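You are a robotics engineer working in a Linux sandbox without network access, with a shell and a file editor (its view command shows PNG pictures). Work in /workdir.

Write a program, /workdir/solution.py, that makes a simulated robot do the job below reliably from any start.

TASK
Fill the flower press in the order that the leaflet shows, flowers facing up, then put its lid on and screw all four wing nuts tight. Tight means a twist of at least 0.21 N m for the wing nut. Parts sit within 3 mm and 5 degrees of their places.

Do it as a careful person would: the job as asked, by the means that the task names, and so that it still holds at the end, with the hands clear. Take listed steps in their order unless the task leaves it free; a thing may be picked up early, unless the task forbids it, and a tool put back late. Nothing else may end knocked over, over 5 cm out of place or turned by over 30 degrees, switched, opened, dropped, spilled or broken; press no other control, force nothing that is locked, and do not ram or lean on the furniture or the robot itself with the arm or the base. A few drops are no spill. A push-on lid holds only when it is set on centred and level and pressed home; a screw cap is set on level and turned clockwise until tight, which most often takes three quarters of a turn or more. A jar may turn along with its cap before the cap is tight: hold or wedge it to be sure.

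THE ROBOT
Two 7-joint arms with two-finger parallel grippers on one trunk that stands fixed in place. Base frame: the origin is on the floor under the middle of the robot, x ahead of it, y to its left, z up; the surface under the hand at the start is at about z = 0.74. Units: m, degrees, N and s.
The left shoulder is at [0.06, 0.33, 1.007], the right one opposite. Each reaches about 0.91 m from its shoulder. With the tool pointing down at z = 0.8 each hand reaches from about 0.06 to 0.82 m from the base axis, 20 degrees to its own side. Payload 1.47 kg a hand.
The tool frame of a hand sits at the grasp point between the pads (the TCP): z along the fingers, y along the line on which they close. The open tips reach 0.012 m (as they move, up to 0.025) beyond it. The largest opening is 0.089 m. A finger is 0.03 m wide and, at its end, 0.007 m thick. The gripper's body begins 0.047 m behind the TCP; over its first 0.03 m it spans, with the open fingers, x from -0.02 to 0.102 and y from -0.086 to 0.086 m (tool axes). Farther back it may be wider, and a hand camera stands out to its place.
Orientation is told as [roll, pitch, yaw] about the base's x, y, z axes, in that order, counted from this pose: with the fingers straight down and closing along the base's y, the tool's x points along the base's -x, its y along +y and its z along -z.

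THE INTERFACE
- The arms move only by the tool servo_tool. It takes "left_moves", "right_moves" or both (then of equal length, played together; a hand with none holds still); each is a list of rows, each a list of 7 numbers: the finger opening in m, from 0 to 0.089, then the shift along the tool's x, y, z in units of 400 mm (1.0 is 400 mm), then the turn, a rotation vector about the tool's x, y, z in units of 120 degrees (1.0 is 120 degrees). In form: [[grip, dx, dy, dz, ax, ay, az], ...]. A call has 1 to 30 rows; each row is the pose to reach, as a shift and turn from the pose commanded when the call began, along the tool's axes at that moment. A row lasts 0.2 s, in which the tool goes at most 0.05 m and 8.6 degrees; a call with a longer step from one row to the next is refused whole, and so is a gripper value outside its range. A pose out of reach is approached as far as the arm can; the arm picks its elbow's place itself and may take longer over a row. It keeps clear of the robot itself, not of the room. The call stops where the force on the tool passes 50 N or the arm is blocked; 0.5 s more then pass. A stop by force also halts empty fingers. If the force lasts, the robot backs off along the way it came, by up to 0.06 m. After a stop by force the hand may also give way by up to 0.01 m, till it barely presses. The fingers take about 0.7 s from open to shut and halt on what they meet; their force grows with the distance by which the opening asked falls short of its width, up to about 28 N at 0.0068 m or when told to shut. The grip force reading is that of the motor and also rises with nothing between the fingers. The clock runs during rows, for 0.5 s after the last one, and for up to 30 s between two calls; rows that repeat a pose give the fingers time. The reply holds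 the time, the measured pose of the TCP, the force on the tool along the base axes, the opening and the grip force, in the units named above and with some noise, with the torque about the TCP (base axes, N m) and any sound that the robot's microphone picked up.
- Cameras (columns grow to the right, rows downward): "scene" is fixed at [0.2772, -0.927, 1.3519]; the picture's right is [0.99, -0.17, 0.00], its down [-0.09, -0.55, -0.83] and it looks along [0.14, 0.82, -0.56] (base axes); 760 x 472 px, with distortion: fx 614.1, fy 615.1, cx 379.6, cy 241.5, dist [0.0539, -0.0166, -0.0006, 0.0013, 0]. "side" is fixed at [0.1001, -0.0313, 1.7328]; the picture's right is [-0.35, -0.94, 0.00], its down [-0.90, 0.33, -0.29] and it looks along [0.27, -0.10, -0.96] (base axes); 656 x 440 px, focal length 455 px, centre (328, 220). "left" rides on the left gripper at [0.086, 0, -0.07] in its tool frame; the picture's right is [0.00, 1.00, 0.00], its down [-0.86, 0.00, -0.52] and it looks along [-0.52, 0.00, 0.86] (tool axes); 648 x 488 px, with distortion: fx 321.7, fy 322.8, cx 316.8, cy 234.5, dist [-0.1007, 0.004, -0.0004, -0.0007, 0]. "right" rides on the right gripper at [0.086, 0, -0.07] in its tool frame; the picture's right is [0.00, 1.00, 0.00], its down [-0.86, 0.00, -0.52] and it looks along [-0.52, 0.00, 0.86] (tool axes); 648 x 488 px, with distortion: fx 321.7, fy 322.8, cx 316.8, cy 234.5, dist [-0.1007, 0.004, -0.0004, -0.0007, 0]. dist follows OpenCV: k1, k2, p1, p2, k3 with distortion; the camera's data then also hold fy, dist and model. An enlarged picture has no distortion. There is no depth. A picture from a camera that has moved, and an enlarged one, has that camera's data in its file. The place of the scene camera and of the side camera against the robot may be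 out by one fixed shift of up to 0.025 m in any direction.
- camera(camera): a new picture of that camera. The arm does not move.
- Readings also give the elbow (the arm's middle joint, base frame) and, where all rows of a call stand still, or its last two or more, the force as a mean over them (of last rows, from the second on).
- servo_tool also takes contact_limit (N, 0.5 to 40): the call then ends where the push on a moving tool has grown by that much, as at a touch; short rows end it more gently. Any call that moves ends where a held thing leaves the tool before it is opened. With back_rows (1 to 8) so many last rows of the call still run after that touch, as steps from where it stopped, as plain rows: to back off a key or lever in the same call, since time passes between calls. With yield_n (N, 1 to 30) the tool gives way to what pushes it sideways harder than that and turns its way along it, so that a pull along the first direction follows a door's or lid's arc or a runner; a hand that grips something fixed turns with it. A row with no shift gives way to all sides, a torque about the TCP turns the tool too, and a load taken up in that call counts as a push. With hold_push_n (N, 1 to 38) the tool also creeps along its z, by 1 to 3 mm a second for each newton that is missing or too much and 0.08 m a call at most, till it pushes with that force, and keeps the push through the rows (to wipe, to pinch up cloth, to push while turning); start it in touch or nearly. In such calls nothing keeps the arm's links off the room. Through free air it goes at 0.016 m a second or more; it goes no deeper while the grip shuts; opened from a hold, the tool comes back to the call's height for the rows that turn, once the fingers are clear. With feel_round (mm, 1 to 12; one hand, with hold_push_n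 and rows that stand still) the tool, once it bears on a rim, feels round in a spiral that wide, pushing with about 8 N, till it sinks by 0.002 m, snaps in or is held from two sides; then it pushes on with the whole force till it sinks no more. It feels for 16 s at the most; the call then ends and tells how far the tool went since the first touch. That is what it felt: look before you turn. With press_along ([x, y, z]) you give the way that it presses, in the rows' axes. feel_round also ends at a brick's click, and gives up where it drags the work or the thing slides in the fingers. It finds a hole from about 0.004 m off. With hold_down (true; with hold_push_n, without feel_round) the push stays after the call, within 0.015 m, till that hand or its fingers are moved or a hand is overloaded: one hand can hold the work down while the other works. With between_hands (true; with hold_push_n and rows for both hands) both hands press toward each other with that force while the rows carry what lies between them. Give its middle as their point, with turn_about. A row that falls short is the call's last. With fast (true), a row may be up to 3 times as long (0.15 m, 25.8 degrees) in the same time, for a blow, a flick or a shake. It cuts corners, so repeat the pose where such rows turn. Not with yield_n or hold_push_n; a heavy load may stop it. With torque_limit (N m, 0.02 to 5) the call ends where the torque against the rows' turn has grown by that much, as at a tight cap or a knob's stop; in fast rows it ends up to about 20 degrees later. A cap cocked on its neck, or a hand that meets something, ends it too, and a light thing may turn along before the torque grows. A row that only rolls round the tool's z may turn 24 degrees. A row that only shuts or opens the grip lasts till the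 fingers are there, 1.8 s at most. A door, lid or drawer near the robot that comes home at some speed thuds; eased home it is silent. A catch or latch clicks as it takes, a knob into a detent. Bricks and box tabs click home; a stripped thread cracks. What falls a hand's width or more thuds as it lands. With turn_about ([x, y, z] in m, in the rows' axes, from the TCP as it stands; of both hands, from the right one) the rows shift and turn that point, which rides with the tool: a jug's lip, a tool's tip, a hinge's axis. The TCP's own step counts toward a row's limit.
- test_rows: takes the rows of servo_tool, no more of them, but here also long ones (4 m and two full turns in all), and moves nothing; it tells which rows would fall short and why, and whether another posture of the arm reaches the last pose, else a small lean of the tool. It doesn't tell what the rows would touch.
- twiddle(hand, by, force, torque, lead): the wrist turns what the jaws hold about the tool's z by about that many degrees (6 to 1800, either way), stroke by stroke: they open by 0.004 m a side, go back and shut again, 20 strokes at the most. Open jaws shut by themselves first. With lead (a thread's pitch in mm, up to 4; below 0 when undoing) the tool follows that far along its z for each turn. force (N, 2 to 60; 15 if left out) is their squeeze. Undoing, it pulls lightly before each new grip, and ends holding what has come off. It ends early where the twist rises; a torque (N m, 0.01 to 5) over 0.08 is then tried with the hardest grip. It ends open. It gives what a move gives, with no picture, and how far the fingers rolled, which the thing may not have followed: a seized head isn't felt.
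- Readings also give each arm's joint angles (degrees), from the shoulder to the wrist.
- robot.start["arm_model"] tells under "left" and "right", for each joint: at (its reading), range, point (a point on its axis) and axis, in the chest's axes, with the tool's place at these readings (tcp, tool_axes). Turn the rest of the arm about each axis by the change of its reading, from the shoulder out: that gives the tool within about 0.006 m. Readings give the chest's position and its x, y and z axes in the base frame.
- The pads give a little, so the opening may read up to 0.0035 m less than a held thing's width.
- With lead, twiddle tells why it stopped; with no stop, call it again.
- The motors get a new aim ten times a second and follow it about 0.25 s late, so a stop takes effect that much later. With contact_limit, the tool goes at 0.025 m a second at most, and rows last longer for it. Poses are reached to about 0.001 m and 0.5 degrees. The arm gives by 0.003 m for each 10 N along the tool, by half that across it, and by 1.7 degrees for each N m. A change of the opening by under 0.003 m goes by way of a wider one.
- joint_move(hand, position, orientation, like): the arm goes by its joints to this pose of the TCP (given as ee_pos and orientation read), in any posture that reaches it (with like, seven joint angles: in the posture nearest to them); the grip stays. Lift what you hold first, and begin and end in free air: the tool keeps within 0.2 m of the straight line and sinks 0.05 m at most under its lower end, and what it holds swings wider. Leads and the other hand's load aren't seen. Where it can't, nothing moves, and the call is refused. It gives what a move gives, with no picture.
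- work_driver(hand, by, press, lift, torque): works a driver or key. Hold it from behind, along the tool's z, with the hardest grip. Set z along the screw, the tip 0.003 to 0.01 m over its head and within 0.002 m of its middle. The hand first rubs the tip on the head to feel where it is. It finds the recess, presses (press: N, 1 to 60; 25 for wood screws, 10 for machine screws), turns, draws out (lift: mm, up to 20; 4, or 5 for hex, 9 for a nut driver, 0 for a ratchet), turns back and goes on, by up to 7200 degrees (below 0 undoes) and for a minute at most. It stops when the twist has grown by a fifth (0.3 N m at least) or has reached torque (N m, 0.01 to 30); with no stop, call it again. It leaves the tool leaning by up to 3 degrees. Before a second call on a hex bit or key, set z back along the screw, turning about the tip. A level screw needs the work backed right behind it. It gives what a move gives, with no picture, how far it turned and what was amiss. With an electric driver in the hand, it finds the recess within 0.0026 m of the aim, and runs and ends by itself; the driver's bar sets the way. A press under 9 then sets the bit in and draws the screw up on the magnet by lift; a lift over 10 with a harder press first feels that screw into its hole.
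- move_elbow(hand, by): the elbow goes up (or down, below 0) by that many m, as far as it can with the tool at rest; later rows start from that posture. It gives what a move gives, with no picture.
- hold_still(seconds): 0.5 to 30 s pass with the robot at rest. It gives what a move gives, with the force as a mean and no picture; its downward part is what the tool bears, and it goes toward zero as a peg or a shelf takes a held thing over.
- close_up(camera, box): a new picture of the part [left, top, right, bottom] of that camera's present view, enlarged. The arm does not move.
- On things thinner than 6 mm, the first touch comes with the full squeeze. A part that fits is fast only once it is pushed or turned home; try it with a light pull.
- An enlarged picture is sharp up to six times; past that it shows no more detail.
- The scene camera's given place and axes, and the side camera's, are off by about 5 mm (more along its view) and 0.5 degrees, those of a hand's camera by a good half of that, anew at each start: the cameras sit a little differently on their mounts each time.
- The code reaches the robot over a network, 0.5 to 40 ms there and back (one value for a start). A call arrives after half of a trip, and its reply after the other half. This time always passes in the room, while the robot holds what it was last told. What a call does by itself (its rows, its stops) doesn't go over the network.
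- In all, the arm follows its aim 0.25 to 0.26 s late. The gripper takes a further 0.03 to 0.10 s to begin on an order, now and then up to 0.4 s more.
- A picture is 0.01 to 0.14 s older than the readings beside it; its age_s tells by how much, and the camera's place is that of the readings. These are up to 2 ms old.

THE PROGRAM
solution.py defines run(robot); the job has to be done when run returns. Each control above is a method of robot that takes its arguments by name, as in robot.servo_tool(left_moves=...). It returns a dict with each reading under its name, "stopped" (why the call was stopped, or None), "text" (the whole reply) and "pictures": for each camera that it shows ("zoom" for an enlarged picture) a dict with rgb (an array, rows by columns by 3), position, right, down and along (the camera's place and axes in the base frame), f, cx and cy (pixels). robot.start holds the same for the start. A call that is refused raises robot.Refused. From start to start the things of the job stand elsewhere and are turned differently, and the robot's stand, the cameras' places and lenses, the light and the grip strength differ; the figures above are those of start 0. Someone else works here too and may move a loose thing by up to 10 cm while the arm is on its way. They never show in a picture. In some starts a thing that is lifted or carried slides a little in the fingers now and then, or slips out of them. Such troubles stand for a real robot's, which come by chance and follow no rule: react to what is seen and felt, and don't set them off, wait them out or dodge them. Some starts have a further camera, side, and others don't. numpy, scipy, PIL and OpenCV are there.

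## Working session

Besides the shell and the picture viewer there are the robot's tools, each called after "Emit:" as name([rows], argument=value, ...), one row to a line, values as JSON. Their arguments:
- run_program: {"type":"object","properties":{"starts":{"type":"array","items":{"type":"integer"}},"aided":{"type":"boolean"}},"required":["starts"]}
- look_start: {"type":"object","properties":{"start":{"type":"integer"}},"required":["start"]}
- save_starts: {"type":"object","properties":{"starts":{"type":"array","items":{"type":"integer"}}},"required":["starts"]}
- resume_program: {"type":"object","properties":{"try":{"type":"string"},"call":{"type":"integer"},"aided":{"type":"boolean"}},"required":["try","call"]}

Start 0 reads:
time: 0.0
left_ee_pos: [0.416, 0.2028, 1.0732]
left_orientation: [0.0, 0.0, 0.0]
left_ft_force: [-0.2, 0.0, 0.2]
left_moment: [0.01, 0.02, -0.03]
left_width: 0.0889
left_gripper_force: 0.1
left_joint angles: [37.8, -20.3, -14.9, 119.1, -5.2, 80.7, -155.4]
left_elbow: [0.0245, 0.3749, 1.2986]
right_ee_pos: [0.4084, -0.2179, 1.0834]
right_orientation: [0.0, 0.0, 0.0]
right_ft_force: [0.2, 0.3, 1.1]
right_moment: [0.01, 0.01, 0.0]
right_width: 0.0886
right_gripper_force: 0.0
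right_joint angles: [78.3, -34.2, -44.0, 118.2, -23.0, 88.1, -139.5]
right_elbow: [0.0707, -0.4691, 1.2724]
chest position: [-0.0001, -0.0, 1.007]
chest axes: [[1.0, 0.0004, 0.0], [-0.0004, 1.0, 0.0], [0.0, 0.0, 1.0]]
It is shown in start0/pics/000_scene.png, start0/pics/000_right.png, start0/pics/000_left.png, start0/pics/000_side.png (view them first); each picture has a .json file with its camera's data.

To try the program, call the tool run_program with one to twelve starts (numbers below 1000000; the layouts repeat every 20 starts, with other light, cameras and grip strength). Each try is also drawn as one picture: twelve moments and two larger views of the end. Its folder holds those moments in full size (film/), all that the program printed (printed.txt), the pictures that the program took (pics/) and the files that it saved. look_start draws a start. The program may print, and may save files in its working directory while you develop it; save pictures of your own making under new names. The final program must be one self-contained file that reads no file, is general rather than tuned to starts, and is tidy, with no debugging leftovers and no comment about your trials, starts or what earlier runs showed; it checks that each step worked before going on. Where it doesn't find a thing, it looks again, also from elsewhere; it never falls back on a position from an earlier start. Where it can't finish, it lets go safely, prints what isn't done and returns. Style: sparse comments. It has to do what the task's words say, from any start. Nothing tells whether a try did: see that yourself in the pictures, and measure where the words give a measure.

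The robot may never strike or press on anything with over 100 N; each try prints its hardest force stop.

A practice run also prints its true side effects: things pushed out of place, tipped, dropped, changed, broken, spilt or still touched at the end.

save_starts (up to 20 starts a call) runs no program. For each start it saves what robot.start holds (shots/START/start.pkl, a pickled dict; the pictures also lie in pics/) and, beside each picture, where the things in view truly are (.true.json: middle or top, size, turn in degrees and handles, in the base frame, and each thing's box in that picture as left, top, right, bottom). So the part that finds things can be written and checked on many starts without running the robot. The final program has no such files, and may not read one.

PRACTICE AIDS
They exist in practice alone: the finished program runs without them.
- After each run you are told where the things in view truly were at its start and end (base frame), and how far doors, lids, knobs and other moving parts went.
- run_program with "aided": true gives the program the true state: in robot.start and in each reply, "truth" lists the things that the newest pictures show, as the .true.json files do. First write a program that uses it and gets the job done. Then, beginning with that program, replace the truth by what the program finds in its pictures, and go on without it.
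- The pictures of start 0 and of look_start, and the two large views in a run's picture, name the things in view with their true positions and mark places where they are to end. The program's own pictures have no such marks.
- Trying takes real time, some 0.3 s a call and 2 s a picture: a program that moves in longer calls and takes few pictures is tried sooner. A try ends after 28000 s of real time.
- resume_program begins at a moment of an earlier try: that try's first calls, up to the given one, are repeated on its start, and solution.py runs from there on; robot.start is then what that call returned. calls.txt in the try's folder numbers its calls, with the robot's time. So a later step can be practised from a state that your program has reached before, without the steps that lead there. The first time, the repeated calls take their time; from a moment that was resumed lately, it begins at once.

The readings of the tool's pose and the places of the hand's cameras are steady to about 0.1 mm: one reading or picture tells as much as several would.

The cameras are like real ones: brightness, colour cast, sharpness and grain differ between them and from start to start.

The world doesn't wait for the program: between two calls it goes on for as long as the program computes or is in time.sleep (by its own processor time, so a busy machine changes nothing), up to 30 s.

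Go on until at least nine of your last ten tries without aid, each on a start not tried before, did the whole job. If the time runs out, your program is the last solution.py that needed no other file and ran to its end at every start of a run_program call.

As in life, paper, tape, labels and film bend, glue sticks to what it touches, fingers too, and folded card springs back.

```bash
cd /workdir; ls -laR . | head -50; cat start0/pics/*.json; nproc; free -g; python3 -c "import cv2, scipy, numpy; print(cv2.__version__, scipy.__version__, numpy.__version__)"
```

```text
.:
total 16
drwxr-xr-x  4 agent agent 4096 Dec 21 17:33 .
drwxr-xr-x 22 root  root  4096 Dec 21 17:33 ..
drwxr-xr-x  2 agent agent 4096 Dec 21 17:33 pics
drwxr-xr-x  3 agent agent 4096 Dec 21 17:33 start0

./pics:
total 8
drwxr-xr-x 2 agent agent 4096 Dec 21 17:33 .
drwxr-xr-x 4 agent agent 4096 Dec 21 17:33 ..

./start0:
total 12
drwxr-xr-x 3 agent agent 4096 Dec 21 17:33 .
drwxr-xr-x 4 agent agent 4096 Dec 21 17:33 ..
drwxr-xr-x 2 agent agent 4096 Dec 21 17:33 pics

./start0/pics:
total 1680
drwxr-xr-x 2 agent agent   4096 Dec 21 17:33 .
drwxr-xr-x 3 agent agent   4096 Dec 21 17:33 ..
-rw-r--r-- 1 agent agent    273 Jan  1  1970 000_left.json
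-rw-r--r-- 1 agent agent 390320 Jan  1  1970 000_left.png
-rw-r--r-- 1 agent agent    275 Jan  1  1970 000_right.json
-rw-r--r-- 1 agent agent 393767 Jan  1  1970 000_right.png
-rw-r--r-- 1 agent agent    277 Jan  1  1970 000_scene.json
-rw-r--r-- 1 agent agent 479466 Jan  1  1970 000_scene.png
-rw-r--r-- 1 agent agent    200 Jan  1  1970 000_side.json
-rw-r--r-- 1 agent agent 421825 Jan  1  1970 000_side.png
{"position": [0.3299, 0.203, 1.1426], "right": [-0.0025, 1.0, 0.0005], "down": [0.8558, 0.0019, 0.5174], "along": [0.5174, 0.0017, -0.8558], "f": 321.7, "cx": 316.8, "cy": 234.5, "fy": 322.8, "dist": [-0.1007, 0.004, -0.0004, -0.0007, 0], "model": "radial", "age_s": 0.024}{"position": [0.3216, -0.2173, 1.1542], "right": [-0.0021, 1.0, 0.0004], "down": [0.8556, 0.0015, 0.5177], "along": [0.5177, 0.0014, -0.8556], "f": 321.7, "cx": 316.8, "cy": 234.5, "fy": 322.8, "dist": [-0.1007, 0.004, -0.0004, -0.0007, 0], "model": "radial", "age_s": 0.043}{"position": [0.2772, -0.927, 1.3519], "right": [0.9861, -0.1659, 0.0], "down": [-0.0922, -0.5482, -0.8313], "along": [0.1379, 0.8197, -0.5559], "f": 614.1, "cx": 379.6, "cy": 241.5, "fy": 615.1, "dist": [0.0539, -0.0166, -0.0006, 0.0013, 0], "model": "radial", "age_s": 0.025}{"position": [0.1001, -0.0313, 1.7328], "right": [-0.3489, -0.9372, 0.0], "down": [-0.8976, 0.3342, -0.2875], "along": [0.2694, -0.1003, -0.9578], "f": 454.7, "cx": 328.0, "cy": 220.0, "age_s": 0.042}2
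               total        used        free      shared  buff/cache   available
Mem:               3           0           3           0           0           3
Swap:              0           0           0
4.12.0 1.16.1 2.3.5
```

View /workdir/start0/pics/000_scene.png

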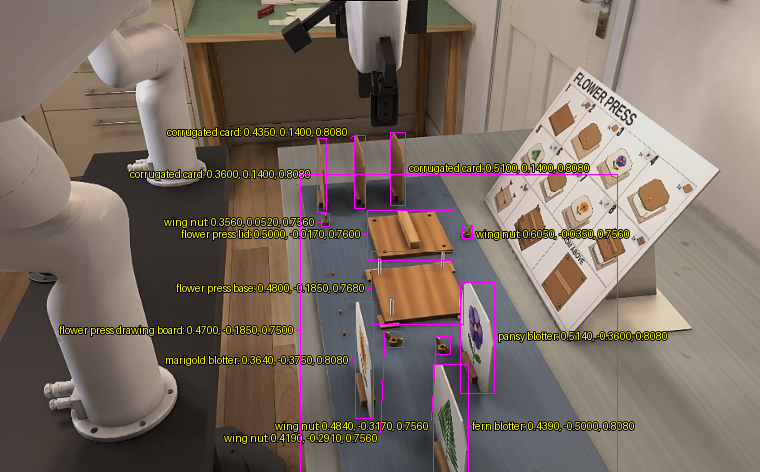

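View /workdir/start0/pics/000_right.png

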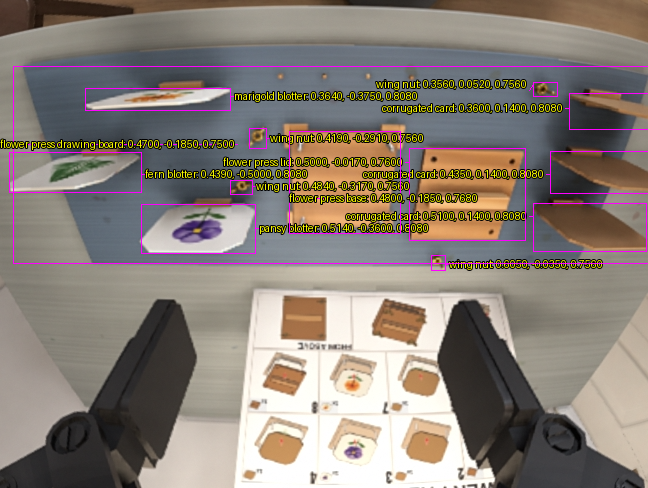

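View /workdir/start0/pics/000_left.png

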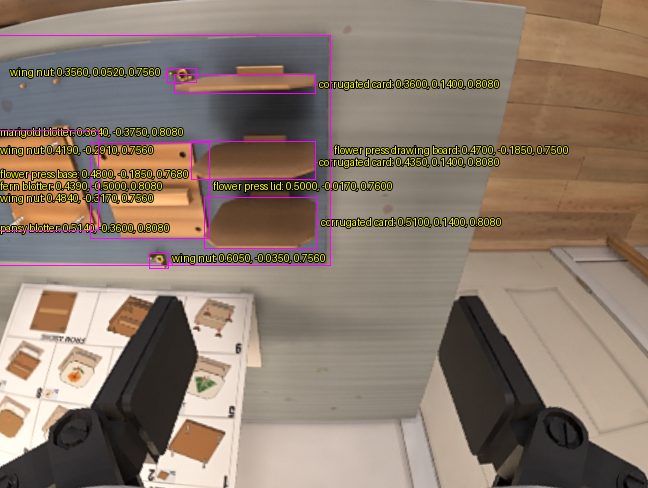

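View /workdir/start0/pics/000_side.png

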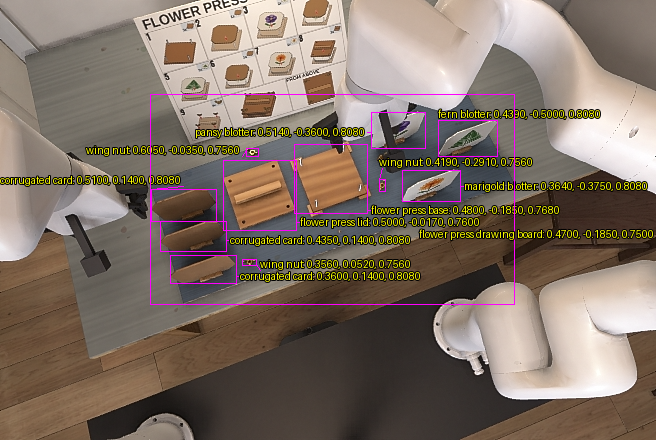

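Emit:
save_starts(starts=[0,1,2,3,4,5,6,7,8,9,10,11,12,13,14,15,16,17,18,19])

```text
shots/0: start.pkl, pics/000_scene.true.json, pics/000_right.true.json, pics/000_left.true.json, pics/000_side.true.json
shots/1: start.pkl, pics/000_scene.true.json, pics/000_right.true.json, pics/000_left.true.json, pics/000_side.true.json
shots/2: start.pkl, pics/000_scene.true.json, pics/000_right.true.json, pics/000_left.true.json, pics/000_side.true.json
shots/3: start.pkl, pics/000_scene.true.json, pics/000_right.true.json, pics/000_left.true.json, pics/000_side.true.json
shots/4: start.pkl, pics/000_scene.true.json, pics/000_right.true.json, pics/000_left.true.json, pics/000_side.true.json
shots/5: start.pkl, pics/000_scene.true.json, pics/000_right.true.json, pics/000_left.true.json, pics/000_side.true.json
shots/6: start.pkl, pics/000_scene.true.json, pics/000_right.true.json, pics/000_left.true.json, pics/000_side.true.json
shots/7: start.pkl, pics/000_scene.true.json, pics/000_right.true.json, pics/000_left.true.json, pics/000_side.true.json
shots/8: start.pkl, pics/000_scene.true.json, pics/000_right.true.json, pics/000_left.true.json, pics/000_side.true.json
shots/9: start.pkl, pics/000_scene.true.json, pics/000_right.true.json, pics/000_left.true.json, pics/000_side.true.json
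shots/10: start.pkl, pics/000_scene.true.json, pics/000_right.true.json, pics/000_left.true.json, pics/000_side.true.json
shots/11: start.pkl, pics/000_scene.true.json, pics/000_right.true.json, pics/000_left.true.json, pics/000_side.true.json
shots/12: start.pkl, pics/000_scene.true.json, pics/000_right.true.json, pics/000_left.true.json, pics/000_side.true.json
shots/13: start.pkl, pics/000_scene.true.json, pics/000_right.true.json, pics/000_left.true.json, pics/000_side.true.json
shots/14: start.pkl, pics/000_scene.true.json, pics/000_right.true.json, pics/000_left.true.json, pics/000_side.true.json
shots/15: start.pkl, pics/000_scene.true.json, pics/000_right.true.json, pics/000_left.true.json, pics/000_side.true.json
shots/16: start.pkl, pics/000_scene.true.json, pics/000_right.true.json, pics/000_left.true.json, pics/000_side.true.json
shots/17: start.pkl, pics/000_scene.true.json, pics/000_right.true.json, pics/000_left.true.json, pics/000_side.true.json
shots/18: start.pkl, pics/000_scene.true.json, pics/000_right.true.json, pics/000_left.true.json, pics/000_side.true.json
shots/19: start.pkl, pics/000_scene.true.json, pics/000_right.true.json, pics/000_left.true.json, pics/000_side.true.json
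```

```bash
cd /workdir; ls shots/0 shots/0/pics; python3 -c "
import json
print(json.dumps(json.load(open('shots/0/pics/000_scene.true.json'))))
import pickle
d=pickle.load(open('shots/0/start.pkl','rb'))
for k,v in d.items():
    if k=='pictures':
        for c,p in v.items(): print(c,{a:(b if a!='rgb' else b.shape) for a,b in p.items()})
    else: print(k,repr(v))
"
```

```text
shots/0:
pics
start.pkl

shots/0/pics:
000_left.json
000_left.png
000_left.true.json
000_right.json
000_right.png
000_right.true.json
000_scene.json
000_scene.png
000_scene.true.json
000_side.json
000_side.png
000_side.true.json
{"time_s": 0.0, "things": [{"name": "corrugated card", "centre": [0.36, 0.14, 0.808], "size": [0.12, 0.12, 0.003], "yaw": -90.0, "tilt": 90, "foot_top_z": [0.748, 0.868], "box": [317, 138, 326, 212]}, {"name": "pansy blotter", "centre": [0.514, -0.36, 0.808], "size": [0.12, 0.12, 0.002], "yaw": -90.0, "tilt": 91, "foot_top_z": [0.748, 0.868], "box": [460, 282, 494, 393]}, {"name": "corrugated card", "centre": [0.435, 0.14, 0.808], "size": [0.12, 0.12, 0.003], "yaw": -90.0, "tilt": 90, "foot_top_z": [0.748, 0.868], "box": [354, 135, 365, 208]}, {"name": "fern blotter", "centre": [0.439, -0.5, 0.808], "size": [0.12, 0.12, 0.002], "yaw": -90.0, "tilt": 91, "foot_top_z": [0.748, 0.868], "box": [433, 364, 468, 483]}, {"name": "corrugated card", "centre": [0.51, 0.14, 0.808], "size": [0.12, 0.12, 0.003], "yaw": -90.0, "tilt": 90, "foot_top_z": [0.748, 0.868], "box": [390, 132, 405, 205]}, {"name": "marigold blotter", "centre": [0.364, -0.375, 0.808], "size": [0.12, 0.12, 0.002], "yaw": -90.0, "tilt": 91, "foot_top_z": [0.748, 0.868], "box": [355, 301, 373, 418]}, {"name": "flower press lid", "centre": [0.5, -0.017, 0.76], "size": [0.132, 0.132, 0.025], "yaw": -90.0, "tilt":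 0, "foot_top_z": [0.748, 0.773], "box": [367, 210, 453, 260]}, {"name": "wing nut", "centre": [0.484, -0.317, 0.756], "size": [0.03, 0.013, 0.017], "yaw": 111.0, "tilt": 0, "foot_top_z": [0.748, 0.765], "box": [435, 336, 450, 354]}, {"name": "wing nut", "centre": [0.605, -0.035, 0.756], "size": [0.03, 0.013, 0.017], "yaw": -135.0, "tilt": 0, "foot_top_z": [0.748, 0.765], "box": [462, 225, 472, 238]}, {"name": "wing nut", "centre": [0.356, 0.052, 0.756], "size": [0.03, 0.013, 0.017], "yaw": -106.0, "tilt": 0, "foot_top_z": [0.748, 0.765], "box": [321, 213, 329, 226]}, {"name": "wing nut", "centre": [0.419, -0.291, 0.756], "size": [0.03, 0.013, 0.017], "yaw": 136.0, "tilt": 0, "foot_top_z": [0.748, 0.765], "box": [384, 331, 403, 347]}, {"name": "flower press base", "centre": [0.48, -0.185, 0.768], "size": [0.132, 0.132, 0.04], "yaw": -90.0, "tilt": 0, "foot_top_z": [0.748, 0.788], "box": [371, 251, 463, 324]}, {"name": "flower press drawing board", "centre": [0.47, -0.185, 0.75], "size": [0.8, 0.3, 0.02], "yaw": -90.0, "tilt": 0, "foot_top_z": [0.74, 0.76], "box": [300, 174, 617, 484]}]}
stopped None
text 'time: 0.0\nleft_ee_pos: [0.416, 0.2028, 1.0732]\nleft_orientation: [0.0, 0.0, 0.0]\nleft_ft_force: [-0.2, 0.0, 0.2]\nleft_moment: [0.01, 0.02, -0.03]\nleft_width: 0.0889\nleft_gripper_force: 0.1\nleft_joint angles: [37.8, -20.3, -14.9, 119.1, -5.2, 80.7, -155.4]\nleft_elbow: [0.0245, 0.3749, 1.2986]\nright_ee_pos: [0.4084, -0.2179, 1.0834]\nright_orientation: [0.0, 0.0, 0.0]\nright_ft_force: [0.2, 0.3, 1.1]\nright_moment: [0.01, 0.01, 0.0]\nright_width: 0.0886\nright_gripper_force: 0.0\nright_joint angles: [78.3, -34.2, -44.0, 118.2, -23.0, 88.1, -139.5]\nright_elbow: [0.0707, -0.4691, 1.2724]\nchest position: [-0.0001, -0.0, 1.007]\nchest axes: [[1.0, 0.0004, 0.0], [-0.0004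, 1.0, 0.0], [0.0, 0.0, 1.0]]'
time 0.0
left_ee_pos [0.416, 0.2028, 1.0732]
left_orientation [0.0, 0.0, 0.0]
left_ft_force [-0.2, 0.0, 0.2]
left_moment [0.01, 0.02, -0.03]
left_width 0.0889
left_gripper_force 0.1
left_joint angles [37.8, -20.3, -14.9, 119.1, -5.2, 80.7, -155.4]
left_elbow [0.0245, 0.3749, 1.2986]
right_ee_pos [0.4084, -0.2179, 1.0834]
right_orientation [0.0, 0.0, 0.0]
right_ft_force [0.2, 0.3, 1.1]
right_moment [0.01, 0.01, 0.0]
right_width 0.0886
right_gripper_force 0.0
right_joint angles [78.3, -34.2, -44.0, 118.2, -23.0, 88.1, -139.5]
right_elbow [0.0707, -0.4691, 1.2724]
chest position [-0.0001, -0.0, 1.007]
chest axes [[1.0, 0.0004, 0.0], [-0.0004, 1.0, 0.0], [0.0, 0.0, 1.0]]
scene {'position': array([ 0.2772, -0.927 ,  1.3519]), 'right': array([ 0.9861, -0.1659,  0.    ]), 'down': array([-0.0922, -0.5482, -0.8313]), 'along': array([ 0.1379,  0.8197, -0.5559]), 'f': 614.1, 'cx': 379.6, 'cy': 241.5, 'fy': 615.1, 'dist': array([ 0.0539, -0.0166, -0.0006,  0.0013,  0.    ]), 'model': 'radial', 'age_s': 0.025, 'rgb': (472, 760, 3)}
right {'position': array([ 0.3216, -0.2173,  1.1542]), 'right': array([-2.1e-03,  1.0e+00,  4.0e-04]), 'down': array([0.8556, 0.0015, 0.5177]), 'along': array([ 0.5177,  0.0014, -0.8556]), 'f': 321.7, 'cx': 316.8, 'cy': 234.5, 'fy': 322.8, 'dist': array([-0.1007,  0.004 , -0.0004, -0.0007,  0.    ]), 'model': 'radial', 'age_s': 0.043, 'rgb': (488, 648, 3)}
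left {'position': array([0.3299, 0.203 , 1.1426]), 'right': array([-2.5e-03,  1.0e+00,  5.0e-04]), 'down': array([0.8558, 0.0019, 0.5174]), 'along': array([ 0.5174,  0.0017, -0.8558]), 'f': 321.7, 'cx': 316.8, 'cy': 234.5, 'fy': 322.8, 'dist': array([-0.1007,  0.004 , -0.0004, -0.0007,  0.    ]), 'model': 'radial', 'age_s': 0.024, 'rgb': (488, 648, 3)}
side {'position': array([ 0.1001, -0.0313,  1.7328]), 'right': array([-0.3489, -0.9372,  0.    ]), 'down': array([-0.8976,  0.3342, -0.2875]), 'along': array([ 0.2694, -0.1003, -0.9578]), 'f': 454.7, 'cx': 328.0, 'cy': 220.0, 'age_s': 0.042, 'rgb': (440, 656, 3)}
arm_model {'left': {'at': [37.81, -20.35, -14.93, 119.08, -5.21, 80.66, -155.36], 'range': [[-175.0, 175.0], [-116.0, 118.0], [-175.0, 175.0], [-3.0, 181.0], [-175.0, 175.0], [-95.0, 178.0], [-175.0, 175.0]], 'point': [[0.06, 0.33, 0.0], [0.06, 0.33, 0.0], [-0.0205, 0.3925, 0.2747], [0.0254, 0.374, 0.2924], [0.3469, 0.2344, 0.313], [0.3469, 0.2344, 0.313], [0.416, 0.2027, 0.216]], 'axis': [[0.0, 0.0, -1.0], [0.613, 0.7901, 0.0], [0.2747, -0.2131, -0.9376], [0.4014, 0.9115, -0.0896], [-0.8971, 0.411, 0.1622], [0.4166, 0.9091, 0.0], [-0.0001, 0.0, 1.0]], 'slides': [False, False, False, False, False, False, False], 'tcp': [0.4161, 0.2027, 0.0662], 'tool_axes': [[-1.0, -0.0003, -0.0001], [-0.0003, 1.0, 0.0], [0.0001, 0.0, -1.0]]}, 'right': {'at': [78.31, -34.22, -44.0, 118.16, -23.04, 88.07, -139.49], 'range': [[-175.0, 175.0], [-116.0, 118.0], [-175.0, 175.0], [-3.0, 181.0], [-175.0, 175.0], [-95.0, 178.0], [-175.0, 175.0]], 'point': [[0.06, -0.33, 0.0], [0.06, -0.33, 0.0], [0.0266, -0.4914, 0.2423], [0.0687, -0.4682, 0.2635], [0.3504, -0.2672, 0.3233], [0.3504, -0.2672, 0.3233], [0.4082, -0.2179, 0.2263]], 'axis': [[0.0, 0.0, 1.0], [-0.9793, 0.2026, 0.0], [-0.1139,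 -0.5507, 0.8269], [-0.588, 0.7082, 0.3907], [0.7598, 0.6493, -0.0335], [-0.6497, 0.7602, -0.0005], [0.0005, -0.0002, -1.0]], 'slides': [False, False, False, False, False, False, False], 'tcp': [0.4083, -0.2179, 0.0765], 'tool_axes': [[-1.0, -0.0002, -0.0005], [-0.0002, 1.0, -0.0002], [0.0005, -0.0002, -1.0]]}}
```

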